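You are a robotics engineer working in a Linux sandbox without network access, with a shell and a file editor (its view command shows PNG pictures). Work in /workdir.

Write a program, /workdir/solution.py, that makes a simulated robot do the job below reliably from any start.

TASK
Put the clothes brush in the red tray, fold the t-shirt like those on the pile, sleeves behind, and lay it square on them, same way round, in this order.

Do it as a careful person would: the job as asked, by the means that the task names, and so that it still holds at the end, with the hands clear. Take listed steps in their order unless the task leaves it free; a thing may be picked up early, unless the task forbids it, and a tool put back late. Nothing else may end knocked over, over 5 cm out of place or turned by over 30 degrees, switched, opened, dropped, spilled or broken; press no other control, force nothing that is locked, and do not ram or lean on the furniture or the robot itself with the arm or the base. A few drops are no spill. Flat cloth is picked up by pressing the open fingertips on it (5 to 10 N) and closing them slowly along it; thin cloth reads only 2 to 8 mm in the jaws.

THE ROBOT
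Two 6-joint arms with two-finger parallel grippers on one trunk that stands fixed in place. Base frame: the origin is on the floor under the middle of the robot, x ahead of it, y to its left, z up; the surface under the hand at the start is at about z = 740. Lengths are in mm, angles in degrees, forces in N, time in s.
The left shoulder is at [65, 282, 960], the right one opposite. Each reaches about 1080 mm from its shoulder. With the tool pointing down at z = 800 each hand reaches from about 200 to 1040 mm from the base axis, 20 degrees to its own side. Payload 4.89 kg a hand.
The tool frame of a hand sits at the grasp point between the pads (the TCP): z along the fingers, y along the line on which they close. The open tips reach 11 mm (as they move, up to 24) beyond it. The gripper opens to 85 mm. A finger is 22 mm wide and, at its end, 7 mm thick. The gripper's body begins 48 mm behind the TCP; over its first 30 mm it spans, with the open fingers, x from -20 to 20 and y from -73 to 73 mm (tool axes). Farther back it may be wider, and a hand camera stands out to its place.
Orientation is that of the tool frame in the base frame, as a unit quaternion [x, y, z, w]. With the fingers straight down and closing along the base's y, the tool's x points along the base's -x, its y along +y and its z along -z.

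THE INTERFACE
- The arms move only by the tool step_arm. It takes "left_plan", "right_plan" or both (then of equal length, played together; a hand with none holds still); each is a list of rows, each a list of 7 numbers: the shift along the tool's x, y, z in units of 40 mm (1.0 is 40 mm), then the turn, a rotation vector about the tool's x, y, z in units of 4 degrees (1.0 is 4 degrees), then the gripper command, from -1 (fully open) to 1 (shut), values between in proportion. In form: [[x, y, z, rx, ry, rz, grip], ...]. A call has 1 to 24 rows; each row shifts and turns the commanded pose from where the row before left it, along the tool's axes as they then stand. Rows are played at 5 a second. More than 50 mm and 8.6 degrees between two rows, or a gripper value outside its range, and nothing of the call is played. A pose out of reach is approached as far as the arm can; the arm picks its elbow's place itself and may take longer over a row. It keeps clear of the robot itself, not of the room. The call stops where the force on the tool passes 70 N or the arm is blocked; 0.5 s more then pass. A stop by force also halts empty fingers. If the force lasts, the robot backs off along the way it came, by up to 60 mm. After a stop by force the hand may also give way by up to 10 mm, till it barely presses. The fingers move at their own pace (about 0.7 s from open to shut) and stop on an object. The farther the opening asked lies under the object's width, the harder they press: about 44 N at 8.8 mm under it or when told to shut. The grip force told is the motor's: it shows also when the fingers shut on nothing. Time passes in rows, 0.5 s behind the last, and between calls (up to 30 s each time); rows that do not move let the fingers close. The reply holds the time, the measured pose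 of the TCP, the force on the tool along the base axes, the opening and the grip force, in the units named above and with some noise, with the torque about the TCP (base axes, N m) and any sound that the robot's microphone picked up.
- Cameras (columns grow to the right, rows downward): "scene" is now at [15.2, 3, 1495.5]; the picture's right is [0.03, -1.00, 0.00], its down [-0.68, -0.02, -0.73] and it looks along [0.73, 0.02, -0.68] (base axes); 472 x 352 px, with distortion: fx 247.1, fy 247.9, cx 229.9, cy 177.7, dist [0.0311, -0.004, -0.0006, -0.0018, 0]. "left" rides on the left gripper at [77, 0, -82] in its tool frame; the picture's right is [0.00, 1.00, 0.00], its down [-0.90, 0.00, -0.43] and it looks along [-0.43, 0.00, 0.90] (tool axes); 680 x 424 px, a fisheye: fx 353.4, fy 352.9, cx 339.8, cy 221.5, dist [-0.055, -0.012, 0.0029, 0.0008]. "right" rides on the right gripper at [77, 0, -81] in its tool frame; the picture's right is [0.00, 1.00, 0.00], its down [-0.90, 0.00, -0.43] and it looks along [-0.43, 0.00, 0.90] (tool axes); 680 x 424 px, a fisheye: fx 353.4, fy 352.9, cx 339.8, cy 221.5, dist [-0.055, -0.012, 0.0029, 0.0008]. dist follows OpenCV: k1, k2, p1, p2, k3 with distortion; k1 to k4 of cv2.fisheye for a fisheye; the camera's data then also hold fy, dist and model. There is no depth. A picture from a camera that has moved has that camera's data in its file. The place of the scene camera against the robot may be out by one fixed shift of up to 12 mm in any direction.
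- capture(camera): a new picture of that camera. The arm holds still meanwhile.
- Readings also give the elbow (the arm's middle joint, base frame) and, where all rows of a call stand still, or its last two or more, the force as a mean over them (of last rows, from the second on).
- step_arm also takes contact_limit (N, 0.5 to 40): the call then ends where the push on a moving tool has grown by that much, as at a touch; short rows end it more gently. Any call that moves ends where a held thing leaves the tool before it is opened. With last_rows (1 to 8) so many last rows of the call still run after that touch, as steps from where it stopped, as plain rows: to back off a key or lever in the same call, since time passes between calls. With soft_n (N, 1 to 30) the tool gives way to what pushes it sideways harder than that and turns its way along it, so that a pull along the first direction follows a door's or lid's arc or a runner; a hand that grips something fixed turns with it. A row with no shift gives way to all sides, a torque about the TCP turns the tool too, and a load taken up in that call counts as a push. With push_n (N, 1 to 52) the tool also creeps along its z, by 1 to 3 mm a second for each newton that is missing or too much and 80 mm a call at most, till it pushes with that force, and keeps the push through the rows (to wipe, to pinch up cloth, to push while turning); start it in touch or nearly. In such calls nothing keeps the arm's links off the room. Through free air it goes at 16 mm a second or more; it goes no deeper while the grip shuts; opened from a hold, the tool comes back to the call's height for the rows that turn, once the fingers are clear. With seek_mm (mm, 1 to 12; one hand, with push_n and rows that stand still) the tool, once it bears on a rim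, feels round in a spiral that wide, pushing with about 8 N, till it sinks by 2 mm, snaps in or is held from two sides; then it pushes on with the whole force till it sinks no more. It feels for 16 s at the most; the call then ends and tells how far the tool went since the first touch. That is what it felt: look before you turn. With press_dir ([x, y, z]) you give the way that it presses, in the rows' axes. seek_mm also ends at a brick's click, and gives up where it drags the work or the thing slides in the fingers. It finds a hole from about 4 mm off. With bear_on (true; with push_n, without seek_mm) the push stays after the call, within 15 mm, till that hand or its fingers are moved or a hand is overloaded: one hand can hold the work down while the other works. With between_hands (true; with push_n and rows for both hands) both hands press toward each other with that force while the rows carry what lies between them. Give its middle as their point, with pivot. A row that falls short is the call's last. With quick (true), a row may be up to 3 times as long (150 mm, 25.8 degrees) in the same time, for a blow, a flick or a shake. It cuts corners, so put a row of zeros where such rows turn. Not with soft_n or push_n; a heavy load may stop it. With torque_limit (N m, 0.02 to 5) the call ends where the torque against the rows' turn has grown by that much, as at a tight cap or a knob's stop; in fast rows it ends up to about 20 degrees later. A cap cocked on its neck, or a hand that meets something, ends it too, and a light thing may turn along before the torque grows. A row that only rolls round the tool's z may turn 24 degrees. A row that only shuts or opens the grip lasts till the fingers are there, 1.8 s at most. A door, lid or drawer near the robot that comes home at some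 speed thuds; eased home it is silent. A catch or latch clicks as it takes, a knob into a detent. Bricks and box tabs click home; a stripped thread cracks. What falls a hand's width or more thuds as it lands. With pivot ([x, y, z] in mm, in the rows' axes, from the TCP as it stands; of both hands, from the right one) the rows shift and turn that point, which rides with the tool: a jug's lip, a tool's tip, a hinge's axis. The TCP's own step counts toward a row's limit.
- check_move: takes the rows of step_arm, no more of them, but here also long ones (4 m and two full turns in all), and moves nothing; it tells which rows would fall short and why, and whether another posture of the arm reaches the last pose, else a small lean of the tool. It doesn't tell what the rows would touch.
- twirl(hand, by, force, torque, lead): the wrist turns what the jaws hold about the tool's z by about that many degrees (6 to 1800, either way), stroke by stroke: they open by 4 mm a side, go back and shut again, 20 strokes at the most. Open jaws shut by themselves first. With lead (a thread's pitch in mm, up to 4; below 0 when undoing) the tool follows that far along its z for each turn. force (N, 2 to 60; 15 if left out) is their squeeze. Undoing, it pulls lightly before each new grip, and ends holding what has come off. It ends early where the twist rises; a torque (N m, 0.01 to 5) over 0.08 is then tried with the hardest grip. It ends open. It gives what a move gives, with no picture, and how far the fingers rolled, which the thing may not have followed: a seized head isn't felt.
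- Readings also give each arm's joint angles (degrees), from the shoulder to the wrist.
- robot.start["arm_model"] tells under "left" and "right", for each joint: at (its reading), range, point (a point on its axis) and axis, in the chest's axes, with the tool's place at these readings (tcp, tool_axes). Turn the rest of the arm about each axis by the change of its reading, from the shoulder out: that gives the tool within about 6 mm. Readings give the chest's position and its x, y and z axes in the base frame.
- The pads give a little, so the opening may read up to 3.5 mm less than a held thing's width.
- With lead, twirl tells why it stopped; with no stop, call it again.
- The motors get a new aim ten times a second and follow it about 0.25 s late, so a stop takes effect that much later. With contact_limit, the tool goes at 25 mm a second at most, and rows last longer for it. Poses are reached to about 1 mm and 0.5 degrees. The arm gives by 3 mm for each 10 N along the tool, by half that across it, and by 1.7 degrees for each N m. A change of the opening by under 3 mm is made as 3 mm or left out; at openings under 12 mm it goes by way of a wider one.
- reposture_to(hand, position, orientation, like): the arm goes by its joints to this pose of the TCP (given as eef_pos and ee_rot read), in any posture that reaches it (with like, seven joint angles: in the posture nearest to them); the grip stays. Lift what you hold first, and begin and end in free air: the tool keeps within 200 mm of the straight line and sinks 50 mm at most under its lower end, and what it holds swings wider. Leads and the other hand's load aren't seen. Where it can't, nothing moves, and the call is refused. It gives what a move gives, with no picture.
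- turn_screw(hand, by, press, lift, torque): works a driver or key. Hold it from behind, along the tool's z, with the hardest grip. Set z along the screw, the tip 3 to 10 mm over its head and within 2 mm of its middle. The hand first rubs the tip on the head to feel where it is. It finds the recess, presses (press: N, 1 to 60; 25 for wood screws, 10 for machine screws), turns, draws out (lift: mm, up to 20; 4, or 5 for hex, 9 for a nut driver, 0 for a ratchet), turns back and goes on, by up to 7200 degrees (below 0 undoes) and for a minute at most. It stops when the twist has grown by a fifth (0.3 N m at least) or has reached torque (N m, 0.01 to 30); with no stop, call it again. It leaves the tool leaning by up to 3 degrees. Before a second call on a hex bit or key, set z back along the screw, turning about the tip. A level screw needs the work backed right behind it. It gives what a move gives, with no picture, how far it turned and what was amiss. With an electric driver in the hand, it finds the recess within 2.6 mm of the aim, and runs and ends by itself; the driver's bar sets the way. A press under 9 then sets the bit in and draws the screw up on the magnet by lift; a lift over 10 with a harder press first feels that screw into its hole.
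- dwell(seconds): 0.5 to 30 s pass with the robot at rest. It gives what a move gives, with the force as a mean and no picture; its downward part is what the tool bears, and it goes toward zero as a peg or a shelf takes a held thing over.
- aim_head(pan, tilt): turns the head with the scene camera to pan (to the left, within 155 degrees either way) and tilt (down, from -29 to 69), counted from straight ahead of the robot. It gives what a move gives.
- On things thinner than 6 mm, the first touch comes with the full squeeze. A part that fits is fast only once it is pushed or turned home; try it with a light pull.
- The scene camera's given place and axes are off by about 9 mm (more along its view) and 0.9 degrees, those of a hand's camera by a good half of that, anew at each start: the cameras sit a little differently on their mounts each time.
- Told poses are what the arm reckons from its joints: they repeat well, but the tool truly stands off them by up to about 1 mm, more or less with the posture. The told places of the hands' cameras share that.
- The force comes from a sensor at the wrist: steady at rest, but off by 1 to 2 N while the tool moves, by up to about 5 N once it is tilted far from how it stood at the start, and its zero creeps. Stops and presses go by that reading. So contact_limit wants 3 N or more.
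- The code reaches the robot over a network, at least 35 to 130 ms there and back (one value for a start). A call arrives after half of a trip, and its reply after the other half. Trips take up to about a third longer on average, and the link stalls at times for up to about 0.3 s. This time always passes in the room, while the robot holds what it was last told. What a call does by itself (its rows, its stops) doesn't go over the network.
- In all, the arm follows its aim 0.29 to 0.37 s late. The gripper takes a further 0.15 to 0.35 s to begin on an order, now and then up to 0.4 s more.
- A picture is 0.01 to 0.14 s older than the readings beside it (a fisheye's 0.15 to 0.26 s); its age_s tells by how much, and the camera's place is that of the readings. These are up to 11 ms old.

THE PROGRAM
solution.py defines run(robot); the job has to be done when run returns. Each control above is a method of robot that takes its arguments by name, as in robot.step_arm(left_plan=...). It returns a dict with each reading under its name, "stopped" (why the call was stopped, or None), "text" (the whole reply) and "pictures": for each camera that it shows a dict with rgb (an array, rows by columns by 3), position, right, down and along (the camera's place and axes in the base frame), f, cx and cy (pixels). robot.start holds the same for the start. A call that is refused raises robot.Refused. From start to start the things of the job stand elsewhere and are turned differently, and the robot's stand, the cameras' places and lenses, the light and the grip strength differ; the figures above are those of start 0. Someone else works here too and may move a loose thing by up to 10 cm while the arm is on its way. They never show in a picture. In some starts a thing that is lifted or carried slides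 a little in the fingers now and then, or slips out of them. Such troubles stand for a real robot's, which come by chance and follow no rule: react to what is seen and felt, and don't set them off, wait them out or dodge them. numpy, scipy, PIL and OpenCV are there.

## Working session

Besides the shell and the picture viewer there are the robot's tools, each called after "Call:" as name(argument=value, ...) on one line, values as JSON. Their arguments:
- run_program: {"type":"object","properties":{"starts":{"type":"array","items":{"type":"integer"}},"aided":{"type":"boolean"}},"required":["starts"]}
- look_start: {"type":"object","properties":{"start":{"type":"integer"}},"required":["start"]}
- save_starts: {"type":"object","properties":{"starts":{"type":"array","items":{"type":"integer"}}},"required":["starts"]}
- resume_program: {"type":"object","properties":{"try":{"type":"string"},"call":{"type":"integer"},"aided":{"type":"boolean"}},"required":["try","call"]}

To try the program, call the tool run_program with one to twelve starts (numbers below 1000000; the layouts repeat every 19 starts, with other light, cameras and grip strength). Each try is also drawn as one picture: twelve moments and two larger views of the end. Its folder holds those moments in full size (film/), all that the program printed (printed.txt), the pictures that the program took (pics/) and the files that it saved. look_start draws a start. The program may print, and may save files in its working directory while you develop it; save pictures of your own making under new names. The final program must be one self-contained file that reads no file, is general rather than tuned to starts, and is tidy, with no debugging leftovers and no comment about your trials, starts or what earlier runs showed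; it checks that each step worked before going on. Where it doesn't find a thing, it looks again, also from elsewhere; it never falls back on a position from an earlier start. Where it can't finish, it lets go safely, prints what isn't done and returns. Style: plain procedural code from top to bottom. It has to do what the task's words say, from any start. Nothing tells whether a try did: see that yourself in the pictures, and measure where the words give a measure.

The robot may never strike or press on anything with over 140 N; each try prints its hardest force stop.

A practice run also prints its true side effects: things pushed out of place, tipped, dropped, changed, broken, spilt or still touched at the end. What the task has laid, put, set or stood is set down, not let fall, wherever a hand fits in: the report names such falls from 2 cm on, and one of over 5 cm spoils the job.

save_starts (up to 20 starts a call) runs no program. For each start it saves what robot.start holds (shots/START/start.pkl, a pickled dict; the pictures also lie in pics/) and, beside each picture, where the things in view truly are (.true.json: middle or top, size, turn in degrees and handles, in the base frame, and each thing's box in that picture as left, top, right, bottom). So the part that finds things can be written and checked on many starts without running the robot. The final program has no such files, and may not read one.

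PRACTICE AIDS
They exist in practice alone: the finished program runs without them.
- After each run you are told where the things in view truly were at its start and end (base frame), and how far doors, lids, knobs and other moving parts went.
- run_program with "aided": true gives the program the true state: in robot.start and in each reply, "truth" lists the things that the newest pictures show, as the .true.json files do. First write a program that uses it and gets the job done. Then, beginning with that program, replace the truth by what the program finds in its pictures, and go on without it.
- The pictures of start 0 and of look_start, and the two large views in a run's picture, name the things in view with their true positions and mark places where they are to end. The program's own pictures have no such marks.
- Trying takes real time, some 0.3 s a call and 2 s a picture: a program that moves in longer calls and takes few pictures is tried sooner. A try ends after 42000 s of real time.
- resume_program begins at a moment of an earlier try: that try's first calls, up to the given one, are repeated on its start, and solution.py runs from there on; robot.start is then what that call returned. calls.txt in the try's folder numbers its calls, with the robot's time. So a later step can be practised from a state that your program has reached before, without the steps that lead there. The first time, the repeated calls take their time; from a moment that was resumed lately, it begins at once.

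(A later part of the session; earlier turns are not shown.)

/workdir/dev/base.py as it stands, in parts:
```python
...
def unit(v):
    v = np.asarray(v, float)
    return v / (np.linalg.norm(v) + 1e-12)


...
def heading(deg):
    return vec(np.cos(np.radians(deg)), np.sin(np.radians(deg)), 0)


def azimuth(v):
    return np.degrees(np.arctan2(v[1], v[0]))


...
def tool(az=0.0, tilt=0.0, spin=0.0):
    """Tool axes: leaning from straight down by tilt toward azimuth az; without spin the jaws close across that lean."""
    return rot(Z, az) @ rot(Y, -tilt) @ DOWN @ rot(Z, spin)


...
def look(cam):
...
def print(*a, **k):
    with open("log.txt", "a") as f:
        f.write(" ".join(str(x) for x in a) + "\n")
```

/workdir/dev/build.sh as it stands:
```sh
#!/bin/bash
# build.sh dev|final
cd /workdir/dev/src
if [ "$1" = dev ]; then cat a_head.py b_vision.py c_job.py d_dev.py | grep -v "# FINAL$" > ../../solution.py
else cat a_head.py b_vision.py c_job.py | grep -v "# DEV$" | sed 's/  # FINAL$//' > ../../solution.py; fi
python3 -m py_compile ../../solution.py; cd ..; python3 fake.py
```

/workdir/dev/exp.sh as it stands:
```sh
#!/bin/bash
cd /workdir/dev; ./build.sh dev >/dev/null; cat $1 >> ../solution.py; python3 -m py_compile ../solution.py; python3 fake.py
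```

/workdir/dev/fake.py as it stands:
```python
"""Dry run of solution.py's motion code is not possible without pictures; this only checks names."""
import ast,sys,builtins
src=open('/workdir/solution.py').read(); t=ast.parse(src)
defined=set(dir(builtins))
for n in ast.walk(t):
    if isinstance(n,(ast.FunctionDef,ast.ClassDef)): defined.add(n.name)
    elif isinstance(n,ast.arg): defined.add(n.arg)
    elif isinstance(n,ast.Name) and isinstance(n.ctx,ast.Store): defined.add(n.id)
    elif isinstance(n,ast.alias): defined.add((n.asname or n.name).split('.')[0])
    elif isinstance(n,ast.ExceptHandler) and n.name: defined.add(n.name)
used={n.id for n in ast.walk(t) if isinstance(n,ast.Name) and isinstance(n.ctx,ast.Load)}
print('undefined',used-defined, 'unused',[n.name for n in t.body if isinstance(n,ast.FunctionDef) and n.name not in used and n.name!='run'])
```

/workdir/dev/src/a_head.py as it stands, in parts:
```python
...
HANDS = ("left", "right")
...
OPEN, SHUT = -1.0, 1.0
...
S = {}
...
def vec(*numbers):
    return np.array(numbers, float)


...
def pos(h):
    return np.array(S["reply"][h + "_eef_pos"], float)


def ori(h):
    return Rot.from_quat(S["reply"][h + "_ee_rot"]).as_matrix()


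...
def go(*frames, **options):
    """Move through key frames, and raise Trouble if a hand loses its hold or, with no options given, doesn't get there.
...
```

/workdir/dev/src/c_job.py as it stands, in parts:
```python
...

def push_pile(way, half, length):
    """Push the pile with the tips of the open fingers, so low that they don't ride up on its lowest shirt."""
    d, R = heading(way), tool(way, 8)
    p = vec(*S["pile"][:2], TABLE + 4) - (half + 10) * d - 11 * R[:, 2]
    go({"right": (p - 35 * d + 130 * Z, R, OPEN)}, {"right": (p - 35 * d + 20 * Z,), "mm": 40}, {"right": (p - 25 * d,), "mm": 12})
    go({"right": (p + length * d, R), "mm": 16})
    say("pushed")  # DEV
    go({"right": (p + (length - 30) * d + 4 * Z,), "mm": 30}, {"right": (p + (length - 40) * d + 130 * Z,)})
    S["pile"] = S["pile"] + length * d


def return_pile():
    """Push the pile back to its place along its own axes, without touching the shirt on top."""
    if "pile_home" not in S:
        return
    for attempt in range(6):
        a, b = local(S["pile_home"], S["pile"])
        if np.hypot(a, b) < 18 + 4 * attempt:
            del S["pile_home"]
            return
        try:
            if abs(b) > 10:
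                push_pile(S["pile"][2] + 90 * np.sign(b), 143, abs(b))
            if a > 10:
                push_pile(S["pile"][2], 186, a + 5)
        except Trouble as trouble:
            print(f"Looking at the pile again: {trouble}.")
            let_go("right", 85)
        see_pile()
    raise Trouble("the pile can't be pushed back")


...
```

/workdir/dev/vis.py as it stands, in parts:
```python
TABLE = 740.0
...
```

Call:
run_program(starts=[218,219,220,221,222,233])

```text
start 218: the program ran to its end; ended at 296 s after 158 calls; force stops 0; side effects: none; picture: runs/049_start218/film.png
truly, at the start (base frame, mm): clothes brush middle [847.0, -338.0, 795.0], turned -83.0 degrees; tee caddy top [781.0, 449.0, 744.0], turned -94.0 degrees; teal t-shirt middle [893.0, -12.0, 784.0], its own corners (two of the hem, then the upper outer ends) [[885.0, 82.0, 743.0], [911.0, -23.0, 742.0], [767.0, 68.0, 752.0], [952.0, 57.0, 741.0]], the middle of its top edge [861.0, -121.0, 744.0], 12% lying open; folded teal t-shirt middle [856.0, -357.0, 769.0], turned -97.0 degrees; folded teal t-shirt middle [850.0, -350.0, 750.0], turned -99.0 degrees; red tray middle [781.0, 449.0, 757.0], turned -94.0 degrees
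truly, at the end (base frame, mm): clothes brush middle [785.0, 468.0, 760.0], turned -91.0 degrees; tee caddy top [781.0, 448.0, 744.0], turned -93.0 degrees; teal t-shirt middle [835.0, -353.0, 790.0], its own corners (two of the hem, then the upper outer ends) [[974.0, -365.0, 781.0], [972.0, -429.0, 781.0], [888.0, -325.0, 796.0], [867.0, -391.0, 780.0]], the middle of its top edge [1020.0, -360.0, 781.0], 30% lying open; red tray middle [781.0, 448.0, 757.0], turned -93.0 degrees; folded teal t-shirt middle [857.0, -356.0, 769.0], turned -96.0 degrees
The shirt lies folded on the pile: 7 mm off centre, 1 degrees askew, edges up to 7 mm out.
Done.

start 219: the program ran to its end; ended at 331 s after 172 calls; force stops 0; side effects: none; picture: runs/049_start219/film.png
truly, at the start (base frame, mm): clothes brush middle [892.0, -305.0, 795.0], turned -58.0 degrees; tee caddy top [798.0, 432.0, 744.0], turned -112.0 degrees; teal t-shirt middle [847.0, -29.0, 784.0], its own corners (two of the hem, then the upper outer ends) [[855.0, -122.0, 743.0], [829.0, -18.0, 742.0], [972.0, -109.0, 752.0], [788.0, -97.0, 741.0]], the middle of its top edge [879.0, 81.0, 744.0], 12% lying open; red tray middle [798.0, 432.0, 757.0], turned -112.0 degrees; face cloth middle [638.0, -803.0, 743.0], its own corners [[740.0, -681.0, 744.0], [523.0, -698.0, 743.0], [539.0, -917.0, 743.0], [756.0, -900.0, 743.0]], 100% lying open; brush cap middle [520.0, -960.0, 779.0], turned 180.0 degrees; brush cap middle [465.0, -990.0, 779.0], turned 180.0 degrees; settled polish bottle middle [520.0, -960.0, 765.0], turned 180.0 degrees
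truly, at the end (base frame, mm): clothes brush middle [808.0, 453.0, 760.0], turned -111.0 degrees; tee caddy top [800.0, 432.0, 744.0], turned -112.0 degrees; teal t-shirt middle [884.0, -319.0, 789.0], its own corners (two of the hem, then the upper outer ends) [[1005.0, -271.0, 781.0], [1065.0, -331.0, 781.0], [896.0, -260.0, 790.0], [951.0, -347.0, 780.0]], the middle of its top edge [1057.0, -264.0, 782.0], 30% lying open; red tray middle [800.0, 432.0, 757.0], turned -112.0 degrees
The shirt lies folded on the pile: 3 mm off centre, -0 degrees askew, edges up to 10 mm out.
Done.

start 220: the program ran to its end; ended at 318 s after 163 calls; force stops 1, the hardest at 70 N; side effects: none; picture: runs/049_start220/film.png
truly, at the start (base frame, mm): clothes brush middle [868.0, -351.0, 795.0], turned -65.0 degrees; tee caddy top [790.0, 432.0, 744.0], turned -71.0 degrees; teal t-shirt middle [893.0, -12.0, 784.0], its own corners (two of the hem, then the upper outer ends) [[885.0, 82.0, 743.0], [911.0, -23.0, 742.0], [767.0, 68.0, 752.0], [952.0, 57.0, 741.0]], the middle of its top edge [861.0, -121.0, 744.0], 12% lying open; face cloth middle [638.0, -803.0, 743.0], its own corners [[740.0, -681.0, 744.0], [523.0, -698.0, 743.0], [539.0, -917.0, 743.0], [756.0, -900.0, 743.0]], 100% lying open; brush cap middle [520.0, -960.0, 779.0], turned 180.0 degrees; brush cap middle [465.0, -990.0, 779.0], turned 180.0 degrees; settled polish bottle middle [520.0, -960.0, 765.0], turned 180.0 degrees
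truly, at the end (base frame, mm): clothes brush middle [791.0, 436.0, 760.0], turned -73.0 degrees; tee caddy top [790.0, 430.0, 744.0], turned -72.0 degrees; teal t-shirt middle [870.0, -357.0, 790.0], its own corners (two of the hem, then the upper outer ends) [[994.0, -338.0, 781.0], [1012.0, -410.0, 791.0], [917.0, -308.0, 792.0], [910.0, -380.0, 780.0]], the middle of its top edge [1048.0, -303.0, 781.0], 30% lying open; red tray middle [790.0, 430.0, 757.0], turned -72.0 degrees
The shirt lies folded on the pile: 3 mm off centre, 1 degrees askew, edges up to 8 mm out.
Looking at the pile again: stopped in row 6 (right hand): the force on the tool passed its limit at 70 N (the readings are from after the stop); the commanded pose is now the measured one.
Done.

start 221: the program ran to its end; ended at 316 s after 158 calls; force stops 0; side effects: none; picture: runs/049_start221/film.png
truly, at the start (base frame, mm): clothes brush middle [909.0, -356.0, 795.0], turned -61.0 degrees; tee caddy top [786.0, 422.0, 744.0], turned -99.0 degrees; teal t-shirt middle [893.0, -12.0, 784.0], its own corners (two of the hem, then the upper outer ends) [[885.0, 82.0, 743.0], [911.0, -22.0, 742.0], [767.0, 69.0, 752.0], [952.0, 57.0, 741.0]], the middle of its top edge [861.0, -121.0, 744.0], 12% lying open; red tray middle [786.0, 422.0, 757.0], turned -99.0 degrees
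truly, at the end (base frame, mm): clothes brush middle [788.0, 442.0, 760.0], turned -98.0 degrees; tee caddy top [785.0, 422.0, 744.0], turned -99.0 degrees; teal t-shirt middle [899.0, -378.0, 789.0], its own corners (two of the hem, then the upper outer ends) [[1025.0, -313.0, 781.0], [1058.0, -398.0, 781.0], [929.0, -318.0, 789.0], [956.0, -402.0, 780.0]], the middle of its top edge [1073.0, -330.0, 781.0], 30% lying open; red tray middle [785.0, 422.0, 757.0], turned -99.0 degrees
The shirt lies folded on the pile: 5 mm off centre, 2 degrees askew, edges up to 13 mm out.
Done.

start 222: the program ran to its end; ended at 304 s after 158 calls; force stops 0; side effects: none; picture: runs/049_start222/film.png
truly, at the start (base frame, mm): clothes brush middle [856.0, -364.0, 795.0], turned -66.0 degrees; tee caddy top [831.0, 426.0, 744.0], turned -107.0 degrees; teal t-shirt middle [893.0, -12.0, 784.0], its own corners (two of the hem, then the upper outer ends) [[885.0, 82.0, 743.0], [911.0, -23.0, 742.0], [767.0, 68.0, 752.0], [952.0, 57.0, 741.0]], the middle of its top edge [861.0, -121.0, 744.0], 12% lying open; folded teal t-shirt middle [870.0, -380.0, 769.0], turned -80.0 degrees; folded teal t-shirt middle [863.0, -375.0, 750.0], turned -83.0 degrees; red tray middle [831.0, 426.0, 757.0], turned -107.0 degrees
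truly, at the end (base frame, mm): clothes brush middle [837.0, 444.0, 760.0], turned -106.0 degrees; tee caddy top [831.0, 426.0, 744.0], turned -106.0 degrees; teal t-shirt middle [845.0, -378.0, 790.0], its own corners (two of the hem, then the upper outer ends) [[974.0, -364.0, 781.0], [1003.0, -415.0, 781.0], [872.0, -322.0, 788.0], [893.0, -413.0, 780.0]], the middle of its top edge [1025.0, -354.0, 783.0], 29% lying open; red tray middle [831.0, 426.0, 757.0], turned -106.0 degrees
The shirt lies folded on the pile: 3 mm off centre, -1 degrees askew, edges up to 11 mm out.
Done.

start 233: the program ran to its end; ended at 345 s after 172 calls; force stops 0; side effects: none; picture: runs/049_start233/film.png
truly, at the start (base frame, mm): clothes brush middle [922.0, -325.0, 795.0], turned -57.0 degrees; tee caddy top [836.0, 445.0, 744.0], turned -97.0 degrees; teal t-shirt middle [847.0, -29.0, 784.0], its own corners (two of the hem, then the upper outer ends) [[855.0, -122.0, 743.0], [829.0, -18.0, 742.0], [972.0, -109.0, 752.0], [788.0, -97.0, 741.0]], the middle of its top edge [879.0, 81.0, 744.0], 12% lying open; red tray middle [836.0, 445.0, 757.0], turned -97.0 degrees; folded teal t-shirt middle [938.0, -338.0, 769.0], turned -71.0 degrees; folded teal t-shirt middle [930.0, -334.0, 750.0], turned -74.0 degrees
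truly, at the end (base frame, mm): clothes brush middle [837.0, 455.0, 760.0], turned -97.0 degrees; tee caddy top [834.0, 444.0, 744.0], turned -96.0 degrees; teal t-shirt middle [912.0, -339.0, 790.0], its own corners (two of the hem, then the upper outer ends) [[1030.0, -255.0, 781.0], [1058.0, -340.0, 781.0], [948.0, -278.0, 798.0], [963.0, -351.0, 780.0]], the middle of its top edge [1083.0, -269.0, 781.0], 30% lying open; red tray middle [834.0, 444.0, 757.0], turned -96.0 degrees
The shirt lies folded on the pile: 1 mm off centre, 1 degrees askew, edges up to 6 mm out.
Done.
```

```bash
cd /workdir/dev; cat stack3.py | head -50; ONLY=1 python3 stack2.py ../runs/049_* | tail -20; cp ../v/a.png ../v/a2.png; python3 stack3.py ../runs/049_* | tail; tail -42 ../runs/049_start220/calls.txt | tr '\n' ';'; ls ../runs/049_start220 ../runs/049_start220/pics | tail -30 | tr '\n' ' '
```

```text
import sys
from nt import *
# stack3.py run ...  plan view of the last right-hand picture, and the last left-hand picture
ims=[]
for r in sys.argv[1:]:
    f=sorted(glob.glob(f'/workdir/runs/{r}/pics/*_right.png'))[-1]
    pic=load(f)
    pose=find(pic,cloth(pic),{**PILE,'top':790.0},vec(880,-350,0))
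    pose[2]=square(pose[2])
    print(r,os.path.basename(f),pose.round(1))
    mm=1.0
    A,B=np.meshgrid(np.arange(230,-230,-mm),np.arange(200,-200,-mm),indexing='ij')
    uv=project(pic,world(pose,A[...,None],B[...,None],793)).astype(np.float32)
    im=cv2.remap(pic['rgb'],uv[...,0],uv[...,1],cv2.INTER_CUBIC)
    im=np.clip(im*1.3,0,255).astype(np.uint8)
    px=lambda a,b:(int((200-b)/mm),int((230-a)/mm))
    cv2.rectangle(im,px(186,143),px(-186,-143),(255,255,0),1)
    cv2.putText(im,f'{r} cam {local(pic["position"],pose).round()}',(3,12),0,0.45,(0,0,255),1)
    t=cv2.imread(sorted(glob.glob(f'/workdir/runs/{r}/pics/*_left.png'))[-1])[::-1,::-1,::-1]
    t=t[90:290,140:540]
    ims.append(np.vstack([im,t]))
save('/workdir/v/a.png',tile(ims,3))
../runs/049_start218 128_right.png 152_right.png [ 725.1 -211.1   -8.4]
../runs/049_start219 145_right.png 168_right.png [ 734.  -285.2   16.3]
../runs/049_start220 129_right.png 153_right.png [ 731.2 -250.8    8.8]
../runs/049_start221 128_right.png 152_right.png [ 728.1 -296.3   13.2]
../runs/049_start222 128_right.png 152_right.png [ 733.1 -263.6    7. ]
../runs/049_start233 146_right.png 169_right.png [ 725.  -278.5   16.7]
../runs/049_start218 168_right.png [ 843.2 -357.4   -3.9]
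../runs/049_start219 185_right.png [ 907.4 -318.8   21.9]
../runs/049_start220 176_right.png [ 882.6 -363.2   13.9]
../runs/049_start221 169_right.png [ 918.  -380.6   17.9]
../runs/049_start222 169_right.png [ 866.  -378.2   11.1]
../runs/049_start233 186_right.png [ 925.7 -337.4   20.9]
122 255.0 s step_arm;123 256.9 s step_arm;124 256.9 s capture;125 258.3 s step_arm;126 260.2 s step_arm;127 261.3 s step_arm;128 262.8 s step_arm;129 264.7 s step_arm;130 265.7 s step_arm;131 267.4 s step_arm;132 270.1 s step_arm;133 273.0 s step_arm;134 274.4 s step_arm;135 277.3 s step_arm;136 278.9 s step_arm;137 280.2 s step_arm;138 281.7 s step_arm;139 281.7 s capture;140 284.1 s step_arm;141 286.3 s step_arm;142 287.9 s step_arm;143 289.4 s step_arm;144 289.5 s capture;145 291.1 s step_arm;146 293.7 s step_arm;147 293.7 s capture;148 295.5 s step_arm;149 297.0 s step_arm;150 298.3 s step_arm;151 300.9 s step_arm;152 302.8 s step_arm;153 304.7 s step_arm;154 304.8 s capture;155 306.0 s step_arm;156 306.0 s capture;157 307.4 s step_arm;158 309.5 s step_arm;159 310.6 s step_arm;160 313.1 s step_arm;161 315.0 s step_arm;162 316.1 s step_arm;163 317.6 s step_arm;091_scene.json 091_scene.png 095_left.json 095_left.png 103_scene.json 103_scene.png 105_scene.json 105_scene.png 108_left.json 108_left.png 109_right.json 109_right.png 120_left.json 120_left.png 123_right.json 123_right.png 129_right.json 129_right.png 153_right.json 153_right.png 170_right.json 170_right.png 176_right.json 176_right.png 179_left.json 179_left.png 187_left.json 187_left.png 189_left.json 189_left.png 
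```

View /workdir/v/a2.png

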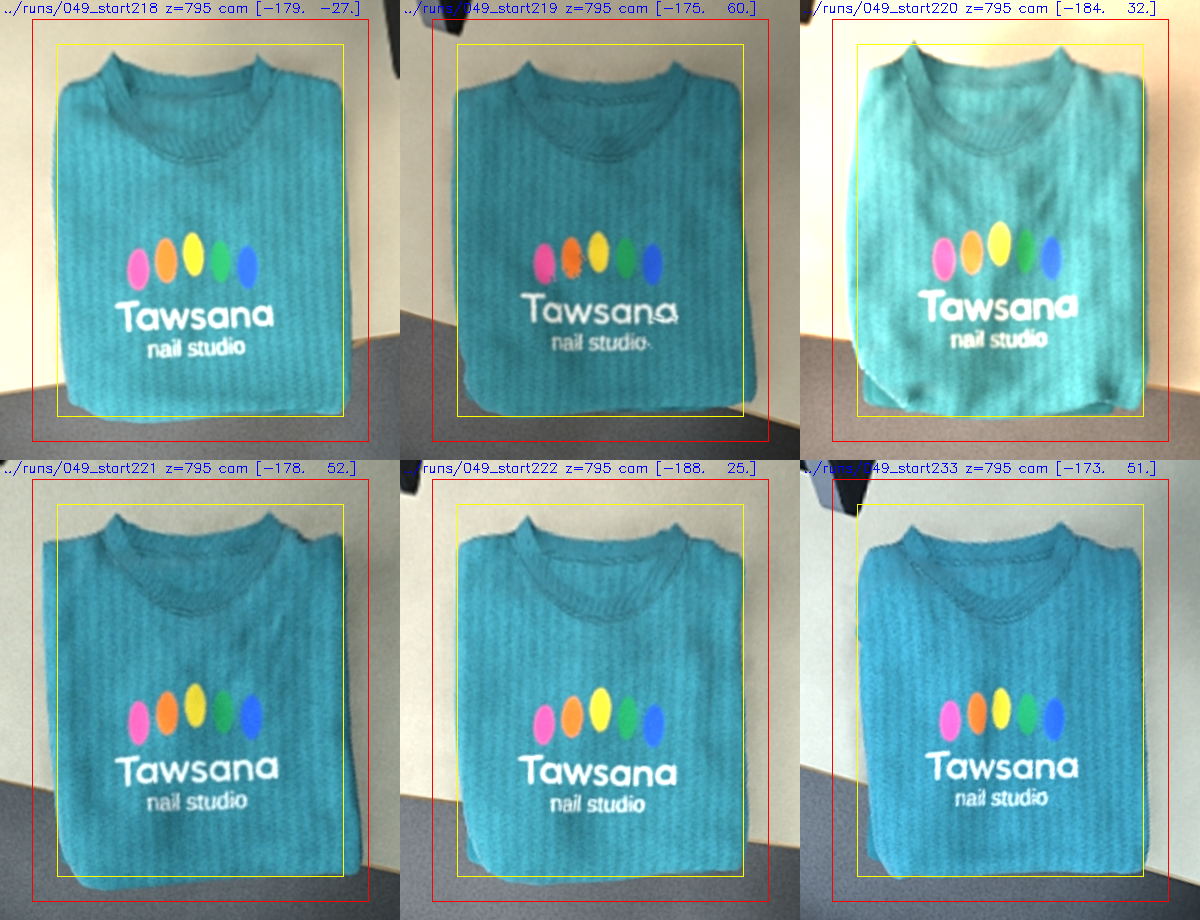

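View /workdir/v/a.png

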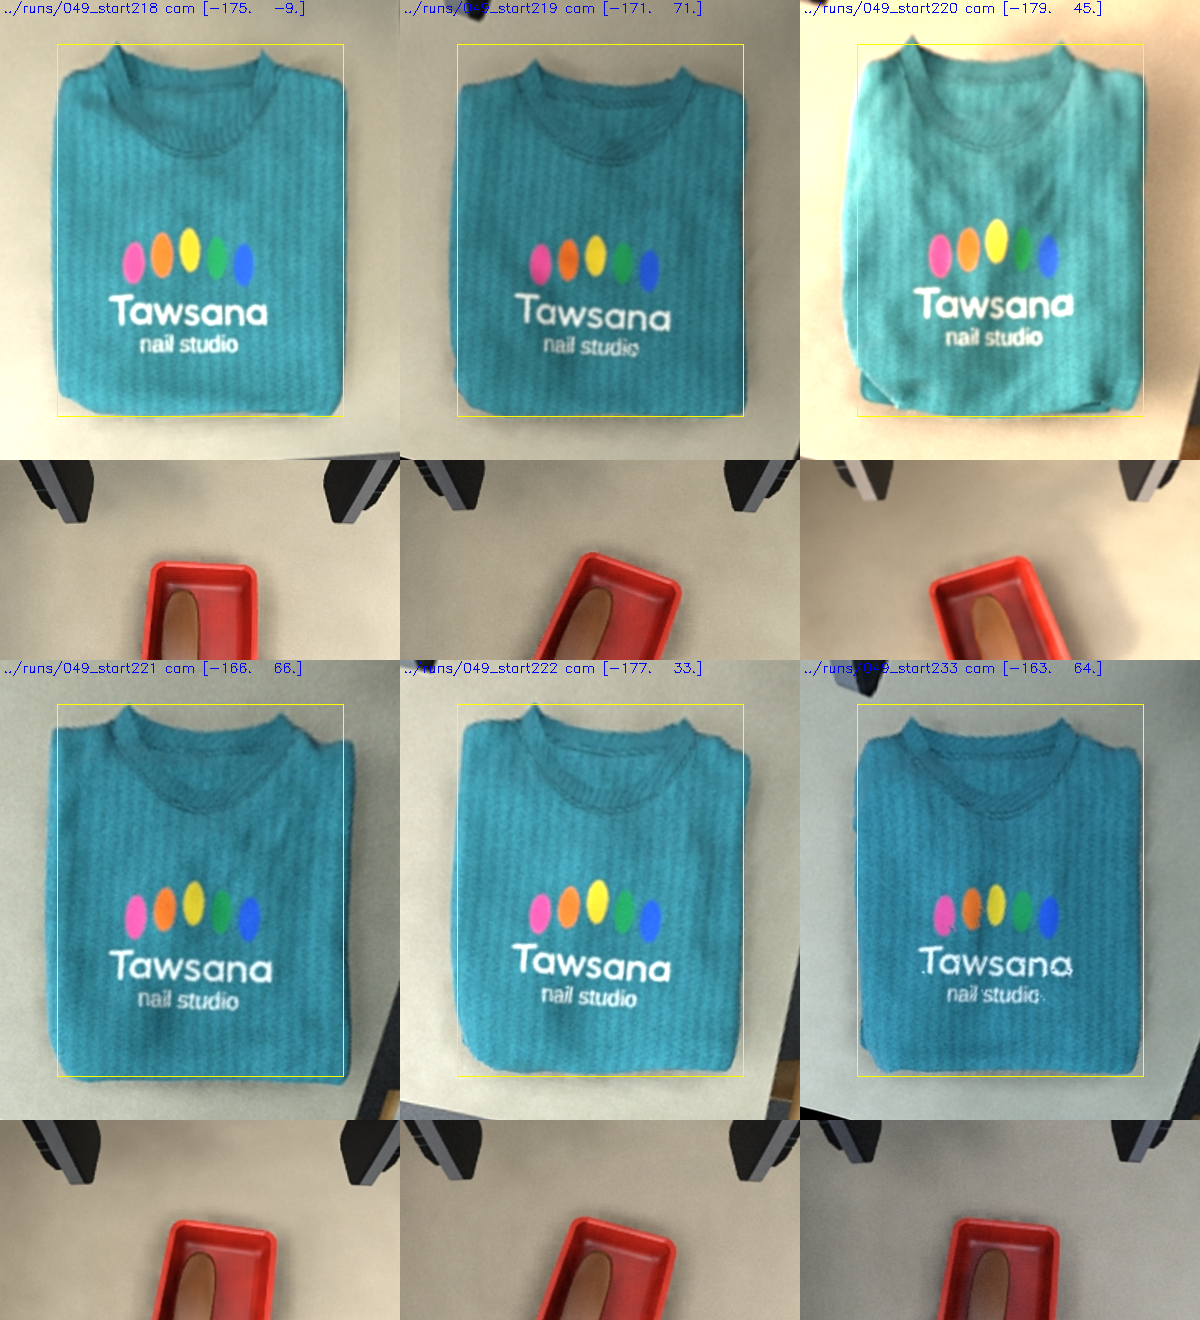

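```bash
cd /workdir/dev; cat > x9.py <<'E'


def run(robot):
    S.update(robot=robot, reply=robot.start, grip={h: OPEN for h in HANDS}, mount={})
    say("before push")
    R = ori("right"); d = unit(R[:, 2] * vec(1, 1, 0)); d = unit(np.cross(R[:, 1], Z))
    log(R.round(3), d)
    p = pos("right")
    try:
        go({"right": (p + 155 * d, R), "mm": 16})
    except Trouble as t:
        print(t)
    say("after push"); log(S["reply"]["text"])
    look("right"); look("scene")
E
./exp.sh x9.py
```

```text
undefined set() unused []
```

Call:
resume_program(try="049_start220", call=135)

```text
start 220: the program ran to its end; ended at 280 s after 3 calls; force stops 0; side effects: tee caddy was pushed out of place; picture: runs/050_start220/film.png
truly, at the start (base frame, mm): clothes brush middle [868.0, -351.0, 795.0], turned -65.0 degrees; tee caddy top [790.0, 432.0, 744.0], turned -71.0 degrees; teal t-shirt middle [893.0, -12.0, 784.0], its own corners (two of the hem, then the upper outer ends) [[885.0, 82.0, 743.0], [911.0, -23.0, 742.0], [767.0, 68.0, 752.0], [952.0, 57.0, 741.0]], the middle of its top edge [861.0, -121.0, 744.0], 12% lying open; face cloth middle [638.0, -803.0, 743.0], its own corners [[740.0, -681.0, 744.0], [523.0, -698.0, 743.0], [539.0, -917.0, 743.0], [756.0, -900.0, 743.0]], 100% lying open; brush cap middle [520.0, -960.0, 779.0], turned 180.0 degrees; brush cap middle [465.0, -990.0, 779.0], turned 180.0 degrees; settled polish bottle middle [520.0, -960.0, 765.0], turned 180.0 degrees
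truly, at the end (base frame, mm): clothes brush middle [740.0, 885.0, 760.0], turned -81.0 degrees; tee caddy top [739.0, 880.0, 744.0], turned -80.0 degrees; teal t-shirt middle [868.0, -366.0, 790.0], its own corners (two of the hem, then the upper outer ends) [[992.0, -352.0, 781.0], [1009.0, -425.0, 791.0], [916.0, -320.0, 791.0], [907.0, -391.0, 780.0]], the middle of its top edge [1048.0, -319.0, 781.0], 30% lying open; folded teal t-shirt middle [880.0, -363.0, 750.0], turned -81.0 degrees; folded teal t-shirt middle [885.0, -365.0, 769.0], turned -78.0 degrees; dust collector leaflet middle [919.0, -260.0, 513.0], turned -90.0 degrees; face cloth middle [638.0, -803.0, 743.0], its own corners [[740.0, -681.0, 744.0], [523.0, -698.0, 743.0], [539.0, -917.0, 743.0], [756.0, -900.0, 743.0]], 100% lying open
```

```bash
cd /workdir/runs; cut -c1-400 050*/log.txt; grep -h "^\[pushed" 03*/log.txt | sed 's/.*| r//' | tail -40
```

```text
[before push] clock 277.3 | l [559.9, 520.0, 1079.7] F [-0.2, 0.5, -0.1] o 85.3 | r [532.2, -419.3, 755.3] F [0.7, 0.7, -0.2] o 85.3 
[[-0.979 -0.15   0.137]
 [-0.149  0.989  0.018]
 [-0.138 -0.002 -0.99 ]] [ 0.98872564  0.14973849 -0.        ]
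   rows 10 quick False clock 280.0 miss 2 
[after push] clock 280.0 | l [559.8, 520.0, 1079.8] F [0.0, 0.1, -0.4] o 85.3 | r [686.2, -397.1, 756.2] F [-0.3, 0.0, 0.8] o 85.3 
clock: 280.0
left_eef_pos: [559.8, 520.0, 1079.8]
left_ee_rot: [0.002, 0.996, 0.003, 0.086]
left_wrist_force: [0.0, 0.1, -0.4]
left_ft_torque: [-0.02, 0.01, 0.0]
left_opening: 85.3
left_finger_force: 0.1
left_joint angles: [-28.7, -4.5, 0.0, 106.3, 110.7, 85.6, -28.6]
left_elbow: [34.0, 397.9, 1383.9]
right_eef_pos: [686.2, -397.1, 756.2]
right_ee_rot: [-0.074, 0.995, 0.003, 0.069]
right_wrist_force: [-0.3, 0.0, 0.8]
right_ft_torque: [-0.01, 0.04, -0.02]
right_opening: 85.3
right_finger_force: 0.5
right_joint angles: [-11.2, 36.4, 0.0, 108.2, 152.1, 87.5, -19.6]
right_elbow: [308.0, -461.8, 1302.1]
right joints allow a turn about the tool's z of: [190.0, -150.0]
chest position: [-0.2, -0.1, 960.1]
chest axes: [[1.0, 0.0001, 0.0001], [-0.0001, 1.0, 0.0], [-0.0001, 0.0, 1.0]]
head pan, tilt: [3.0, 43.7]
 [711.7, -359.0, 755.8] F [-0.4, 0.2, 0.2] o 85.1 
 [717.0, -355.0, 754.8] F [-1.9, 0.1, 1.7] o 85.1 
 [701.0, -449.1, 755.2] F [0.5, -0.8, 0.7] o 85.2 
 [740.8, -300.5, 756.2] F [-2.0, 0.8, 5.2] o 85.9 
 [774.3, -477.7, 754.9] F [-0.5, -0.7, 0.9] o 85.2 
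 [739.9, -315.1, 755.5] F [-0.8, -0.5, 0.5] o 85.2 
 [750.7, -481.8, 754.2] F [-0.2, -0.3, 0.6] o 85.2 
 [741.6, -325.9, 755.1] F [-1.8, -0.3, 1.1] o 85.2 
 [728.0, -276.2, 756.2] F [0.1, 2.1, 0.5] o 85.0 
 [706.8, -432.9, 757.0] F [-3.4, -0.4, 5.8] o 85.4 
 [755.7, -275.8, 755.2] F [-1.5, 2.0, 0.4] o 85.0 
 [710.6, -436.3, 757.0] F [-2.0, -0.2, 2.1] o 85.0 
 [826.4, -260.7, 755.5] F [-0.3, 0.8, -0.4] o 85.0 
 [713.1, -428.7, 754.3] F [-0.8, -0.9, 0.7] o 85.0 
 [737.7, -185.4, 755.5] F [0.7, 2.5, 1.3] o 85.3 
 [660.3, -330.4, 755.6] F [-2.9, -0.2, 1.8] o 85.3 
 [723.9, -236.3, 755.6] F [-0.3, 2.4, 0.7] o 85.3 
 [688.3, -397.6, 755.7] F [-2.4, -1.0, 1.2] o 85.3 
 [730.1, -241.7, 754.6] F [-0.2, 1.5, -0.4] o 85.1 
 [672.7, -405.2, 757.3] F [-3.0, 0.0, 3.5] o 86.0 
 [730.4, -272.5, 756.8] F [-1.8, 2.4, 3.5] o 85.2 
 [706.6, -432.7, 755.1] F [-3.9, -1.1, 3.0] o 86.5 
 [728.9, -240.3, 755.0] F [-0.2, 1.9, 1.1] o 85.2 
 [732.3, -395.3, 756.6] F [-3.4, -1.2, 3.0] o 86.3 
 [733.1, -282.4, 755.5] F [-1.5, 1.8, 0.8] o 85.3 
 [705.4, -439.9, 755.3] F [-1.5, -0.5, -0.8] o 85.3 
 [736.5, -190.0, 755.6] F [0.3, 1.7, 1.7] o 85.1 
 [708.8, -342.0, 754.3] F [-1.9, 0.6, 0.2] o 85.1 
 [727.1, -257.2, 755.8] F [0.4, 2.8, 1.4] o 85.2 
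 [734.6, -412.6, 756.4] F [-0.5, -0.4, -0.1] o 85.2 
 [743.9, -153.7, 755.9] F [-0.5, 2.3, 1.9] o 85.2 
 [741.4, -311.5, 756.5] F [-4.0, -0.4, 3.7] o 86.8 
 [731.7, -202.8, 753.5] F [-0.2, 1.4, -0.9] o 84.7 
 [725.5, -355.9, 756.0] F [-3.8, 0.0, 2.5] o 85.2 
 [743.2, -157.0, 754.9] F [0.8, 2.7, 1.8] o 85.3 
 [726.4, -310.4, 754.1] F [-1.4, 0.4, 0.6] o 85.3 
 [734.6, -275.2, 755.0] F [0.1, 1.0, 1.4] o 85.3 
 [705.5, -433.4, 755.7] F [-2.7, -0.5, 1.5] o 85.3 
 [728.6, -234.2, 754.0] F [-1.0, 2.3, 0.1] o 85.2 
 [688.3, -396.2, 755.1] F [-3.2, -0.3, 1.4] o 85.2 
```

```bash
cd /workdir/dev; ./build.sh final; cmp ../solution.py final_049.py && echo same; grep -n -A4 "def push_pile" *.py | grep "TABLE" | cut -c1-190; for d in ../runs/0[123]*; do [ -f $d/log.txt ] && grep -h "^\[pushed" $d/log.txt | sed "s/.*| r/$(basename $d)/"; done | head -60
```

```text
undefined set() unused []
same
final_037.py-801-    p = vec(*S["pile"][:2], TABLE + 4) - (half + 10) * d - 11 * R[:, 2]
final_040.py-825-    p = vec(*S["pile"][:2], TABLE + 4) - (half + 10) * d - 11 * R[:, 2]
final_045.py-834-    p = vec(*S["pile"][:2], TABLE + 4) - (half + 10) * d - 11 * R[:, 2]
final_049.py-834-    p = vec(*S["pile"][:2], TABLE + 4) - (half + 10) * d - 11 * R[:, 2]
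034_start16 [715.9, -247.1, 755.7] F [0.0, 2.1, 1.4] o 85.1 
034_start16 [753.4, -397.9, 756.9] F [-1.8, 0.1, 3.1] o 85.7 
034_start16 [748.2, -240.4, 755.7] F [-0.3, 1.7, -0.4] o 85.1 
034_start16 [745.2, -399.1, 755.0] F [-1.3, -0.3, 2.3] o 85.1 
034_start3 [761.5, -199.2, 755.4] F [-0.1, 1.8, 0.4] o 85.1 
034_start3 [708.7, -346.0, 756.9] F [-3.5, 0.1, 3.6] o 85.6 
034_start3 [745.9, -521.5, 754.8] F [-0.3, -1.6, 1.0] o 85.1 
034_start3 [711.7, -359.0, 755.8] F [-0.4, 0.2, 0.2] o 85.1 
034_start3 [717.0, -355.0, 754.8] F [-1.9, 0.1, 1.7] o 85.1 
034_start6 [701.0, -449.1, 755.2] F [0.5, -0.8, 0.7] o 85.2 
034_start6 [740.8, -300.5, 756.2] F [-2.0, 0.8, 5.2] o 85.9 
034_start6 [774.3, -477.7, 754.9] F [-0.5, -0.7, 0.9] o 85.2 
034_start6 [739.9, -315.1, 755.5] F [-0.8, -0.5, 0.5] o 85.2 
034_start6 [750.7, -481.8, 754.2] F [-0.2, -0.3, 0.6] o 85.2 
034_start6 [741.6, -325.9, 755.1] F [-1.8, -0.3, 1.1] o 85.2 
034_start7 [728.0, -276.2, 756.2] F [0.1, 2.1, 0.5] o 85.0 
034_start7 [706.8, -432.9, 757.0] F [-3.4, -0.4, 5.8] o 85.4 
034_start7 [755.7, -275.8, 755.2] F [-1.5, 2.0, 0.4] o 85.0 
034_start7 [710.6, -436.3, 757.0] F [-2.0, -0.2, 2.1] o 85.0 
034_start7 [826.4, -260.7, 755.5] F [-0.3, 0.8, -0.4] o 85.0 
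034_start7 [713.1, -428.7, 754.3] F [-0.8, -0.9, 0.7] o 85.0 
036_start28 [737.7, -185.4, 755.5] F [0.7, 2.5, 1.3] o 85.3 
036_start28 [660.3, -330.4, 755.6] F [-2.9, -0.2, 1.8] o 85.3 
036_start30 [723.9, -236.3, 755.6] F [-0.3, 2.4, 0.7] o 85.3 
036_start30 [688.3, -397.6, 755.7] F [-2.4, -1.0, 1.2] o 85.3 
036_start32 [730.1, -241.7, 754.6] F [-0.2, 1.5, -0.4] o 85.1 
036_start32 [672.7, -405.2, 757.3] F [-3.0, 0.0, 3.5] o 86.0 
036_start33 [730.4, -272.5, 756.8] F [-1.8, 2.4, 3.5] o 85.2 
036_start33 [706.6, -432.7, 755.1] F [-3.9, -1.1, 3.0] o 86.5 
036_start36 [728.9, -240.3, 755.0] F [-0.2, 1.9, 1.1] o 85.2 
036_start36 [732.3, -395.3, 756.6] F [-3.4, -1.2, 3.0] o 86.3 
038_start102 [733.1, -282.4, 755.5] F [-1.5, 1.8, 0.8] o 85.3 
038_start102 [705.4, -439.9, 755.3] F [-1.5, -0.5, -0.8] o 85.3 
038_start41 [736.5, -190.0, 755.6] F [0.3, 1.7, 1.7] o 85.1 
038_start41 [708.8, -342.0, 754.3] F [-1.9, 0.6, 0.2] o 85.1 
038_start50 [727.1, -257.2, 755.8] F [0.4, 2.8, 1.4] o 85.2 
038_start50 [734.6, -412.6, 756.4] F [-0.5, -0.4, -0.1] o 85.2 
039_start101 [743.9, -153.7, 755.9] F [-0.5, 2.3, 1.9] o 85.2 
039_start101 [741.4, -311.5, 756.5] F [-4.0, -0.4, 3.7] o 86.8 
039_start57 [731.7, -202.8, 753.5] F [-0.2, 1.4, -0.9] o 84.7 
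039_start57 [725.5, -355.9, 756.0] F [-3.8, 0.0, 2.5] o 85.2 
039_start59 [743.2, -157.0, 754.9] F [0.8, 2.7, 1.8] o 85.3 
039_start59 [726.4, -310.4, 754.1] F [-1.4, 0.4, 0.6] o 85.3 
039_start64 [734.6, -275.2, 755.0] F [0.1, 1.0, 1.4] o 85.3 
039_start64 [705.5, -433.4, 755.7] F [-2.7, -0.5, 1.5] o 85.3 
039_start68 [728.6, -234.2, 754.0] F [-1.0, 2.3, 0.1] o 85.2 
039_start68 [688.3, -396.2, 755.1] F [-3.2, -0.3, 1.4] o 85.2 
```

```bash
cd /workdir/dev; python3 - <<'E'
p='src/c_job.py'; s=open(p).read()
old=s[s.index('def push_pile'):s.index('def return_pile')]
new='''def push_pile(way, half, length):
    """Push the pile gently with the tips of the open fingers, so low that they don't ride up on its lowest shirt."""
    d, R = heading(way), tool(way, 8)
    p = vec(*S["pile"][:2], TABLE + 5) - (half + 10) * d - 11 * R[:, 2]
    go({"right": (p - 35 * d + 130 * Z, R, OPEN)}, {"right": (p - 35 * d + 20 * Z,), "mm": 40}, {"right": (p - 25 * d,), "mm": 12})
    go({"right": (p + length * d, R), "mm": 16}, contact_limit=15)
    say("pushed")  # DEV
    end = pos("right")
    go({"right": (end - 30 * d + 4 * Z,), "mm": 30}, {"right": (end - 40 * d + 130 * Z,)})
    S["pile"] = S["pile"] + ((end - p) @ d) * d


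'''
open(p,'w').write(s.replace(old,new))
E
cat > x9.py <<'E'


def run(robot):
    S.update(robot=robot, reply=robot.start, grip={h: OPEN for h in HANDS}, mount={})
    R = ori("right"); d = unit(np.cross(R[:, 1], Z))
    c = pos("right") + 11 * R[:, 2] + (25 + 196) * d
    S["pile"] = vec(*c[:2], azimuth(d)); S["pile_home"] = vec(879, -368, 9.8)
    go({"right": (pos("right") - 20 * d + 100 * Z,)})
    return_pile()
    say("end")
    S["pile_home"] = vec(930, -430, 9.8)
    return_pile()
    say("end")
E
./exp.sh x9.py
```

```text
undefined set() unused []
```

Call:
resume_program(try="049_start220", call=135)

```text
start 220: the program ran to its end; ended at 310 s after 14 calls; force stops 0; side effects: tee pile was pushed out of place; tee caddy was pushed out of place; picture: runs/051_start220/film.png
truly, at the start (base frame, mm): clothes brush middle [868.0, -351.0, 795.0], turned -65.0 degrees; tee caddy top [790.0, 432.0, 744.0], turned -71.0 degrees; teal t-shirt middle [893.0, -12.0, 784.0], its own corners (two of the hem, then the upper outer ends) [[885.0, 82.0, 743.0], [911.0, -23.0, 742.0], [767.0, 68.0, 752.0], [952.0, 57.0, 741.0]], the middle of its top edge [861.0, -121.0, 744.0], 12% lying open; face cloth middle [638.0, -803.0, 743.0], its own corners [[740.0, -681.0, 744.0], [523.0, -698.0, 743.0], [539.0, -917.0, 743.0], [756.0, -900.0, 743.0]], 100% lying open; brush cap middle [520.0, -960.0, 779.0], turned 180.0 degrees; brush cap middle [465.0, -990.0, 779.0], turned 180.0 degrees; settled polish bottle middle [520.0, -960.0, 765.0], turned 180.0 degrees
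truly, at the end (base frame, mm): clothes brush middle [740.0, 885.0, 760.0], turned -81.0 degrees; tee caddy top [739.0, 880.0, 744.0], turned -80.0 degrees; teal t-shirt middle [922.0, -429.0, 790.0], its own corners (two of the hem, then the upper outer ends) [[1046.0, -417.0, 781.0], [1061.0, -489.0, 791.0], [970.0, -383.0, 792.0], [960.0, -455.0, 780.0]], the middle of its top edge [1101.0, -384.0, 781.0], 30% lying open; folded teal t-shirt middle [938.0, -428.0, 769.0], turned -79.0 degrees; folded teal t-shirt middle [933.0, -429.0, 750.0], turned -82.0 degrees
```

```bash
cd /workdir/runs; grep -v "rows" 051*/log.txt | cut -c1-300; cd ../dev; ./build.sh final
```

```text
[pushed] clock 287.2 | l [559.8, 520.0, 1079.8] F [0.2, -0.7, 0.0] o 85.3 | r [688.6, -395.7, 756.8] F [-2.1, 0.5, 3.5] o 86.4 
  pile [ 895.6 -373.4    9.4] []
[end] clock 290.2 | l [559.7, 520.0, 1079.8] F [0.0, 0.2, -0.6] o 85.3 | r [774.6, -366.0, 1170.6] F [0.6, 0.1, 0.5] o 85.3 
[pushed] clock 298.1 | l [559.6, 519.9, 1079.9] F [0.0, 0.6, -0.9] o 85.3 | r [879.7, -282.1, 756.0] F [0.8, 1.4, -0.3] o 85.3 
[pushed] clock 306.3 | l [559.8, 519.9, 1079.6] F [-0.3, 0.5, -0.1] o 85.3 | r [740.8, -461.5, 758.8] F [-2.0, 0.4, 4.4] o 85.7 
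  pile [ 947.4 -430.1   10.7] []
[end] clock 309.4 | l [559.7, 520.0, 1079.6] F [-0.4, -0.3, 0.1] o 85.3 | r [825.8, -429.8, 1170.6] F [1.4, 0.1, 0.7] o 85.3 
undefined set() unused []
```

View /workdir/runs/049_start220/film.png

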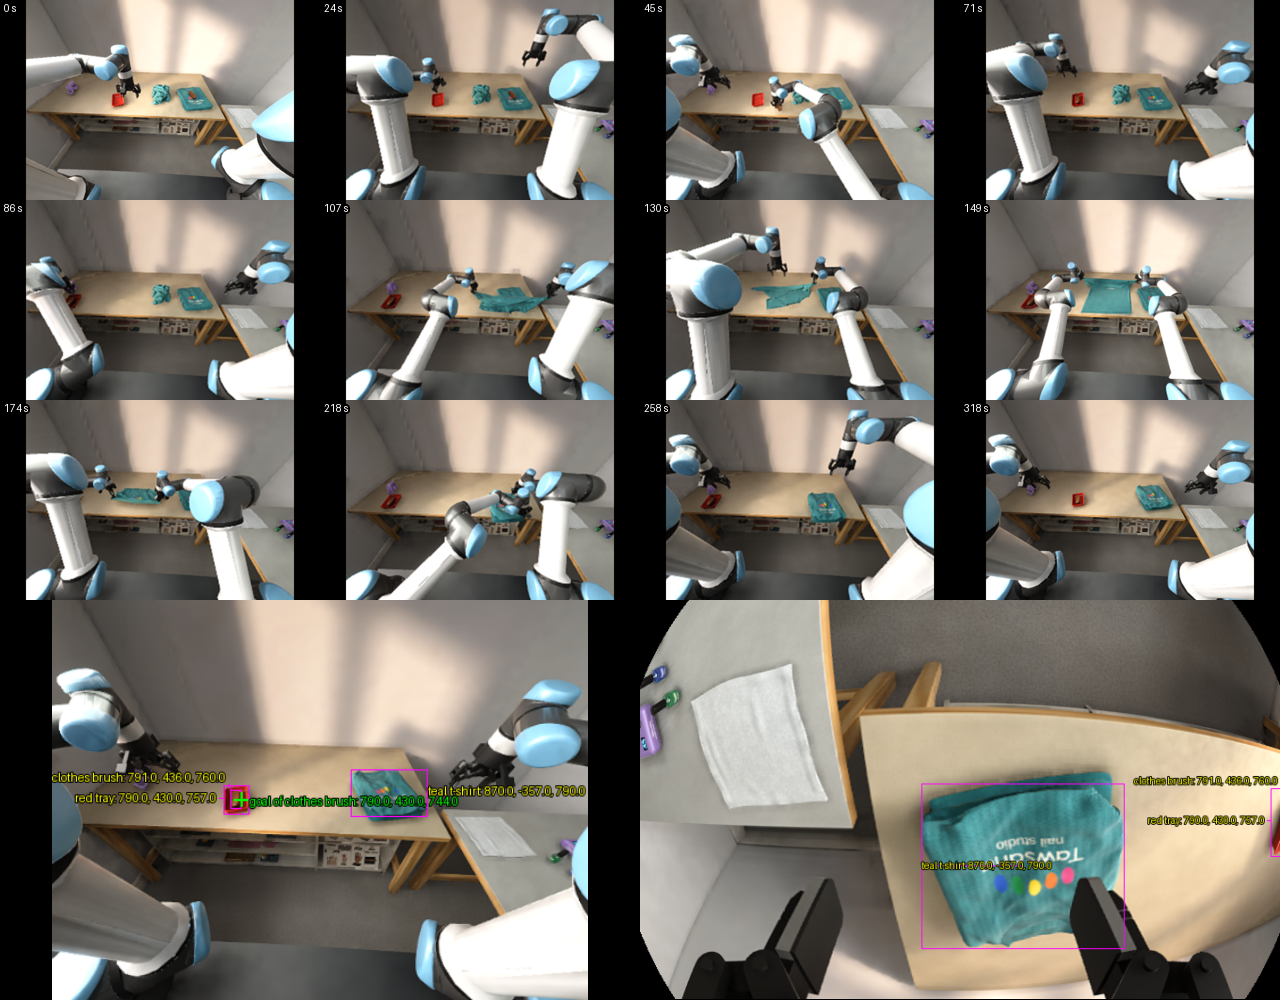

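```bash
cd /workdir; cp solution.py dev/final_052.py; diff dev/final_049.py solution.py; tail -5 solution.py
```

```text
832c832
<     """Push the pile with the tips of the open fingers, so low that they don't ride up on its lowest shirt."""
---
>     """Push the pile gently with the tips of the open fingers, so low that they don't ride up on its lowest shirt."""
834c834
<     p = vec(*S["pile"][:2], TABLE + 4) - (half + 10) * d - 11 * R[:, 2]
---
>     p = vec(*S["pile"][:2], TABLE + 5) - (half + 10) * d - 11 * R[:, 2]
836,838c836,839
<     go({"right": (p + length * d, R), "mm": 16})
<     go({"right": (p + (length - 30) * d + 4 * Z,), "mm": 30}, {"right": (p + (length - 40) * d + 130 * Z,)})
<     S["pile"] = S["pile"] + length * d
---
>     go({"right": (p + length * d, R), "mm": 16}, contact_limit=15)
>     end = pos("right")
>     go({"right": (end - 30 * d + 4 * Z,), "mm": 30}, {"right": (end - 40 * d + 130 * Z,)})
>     S["pile"] = S["pile"] + ((end - p) @ d) * d
        try:
            action()
        except Trouble as trouble:
            undone.append(f"{failure} ({trouble})")
    print("Not done: " + "; ".join(undone) + "." if undone else "Done.")
```

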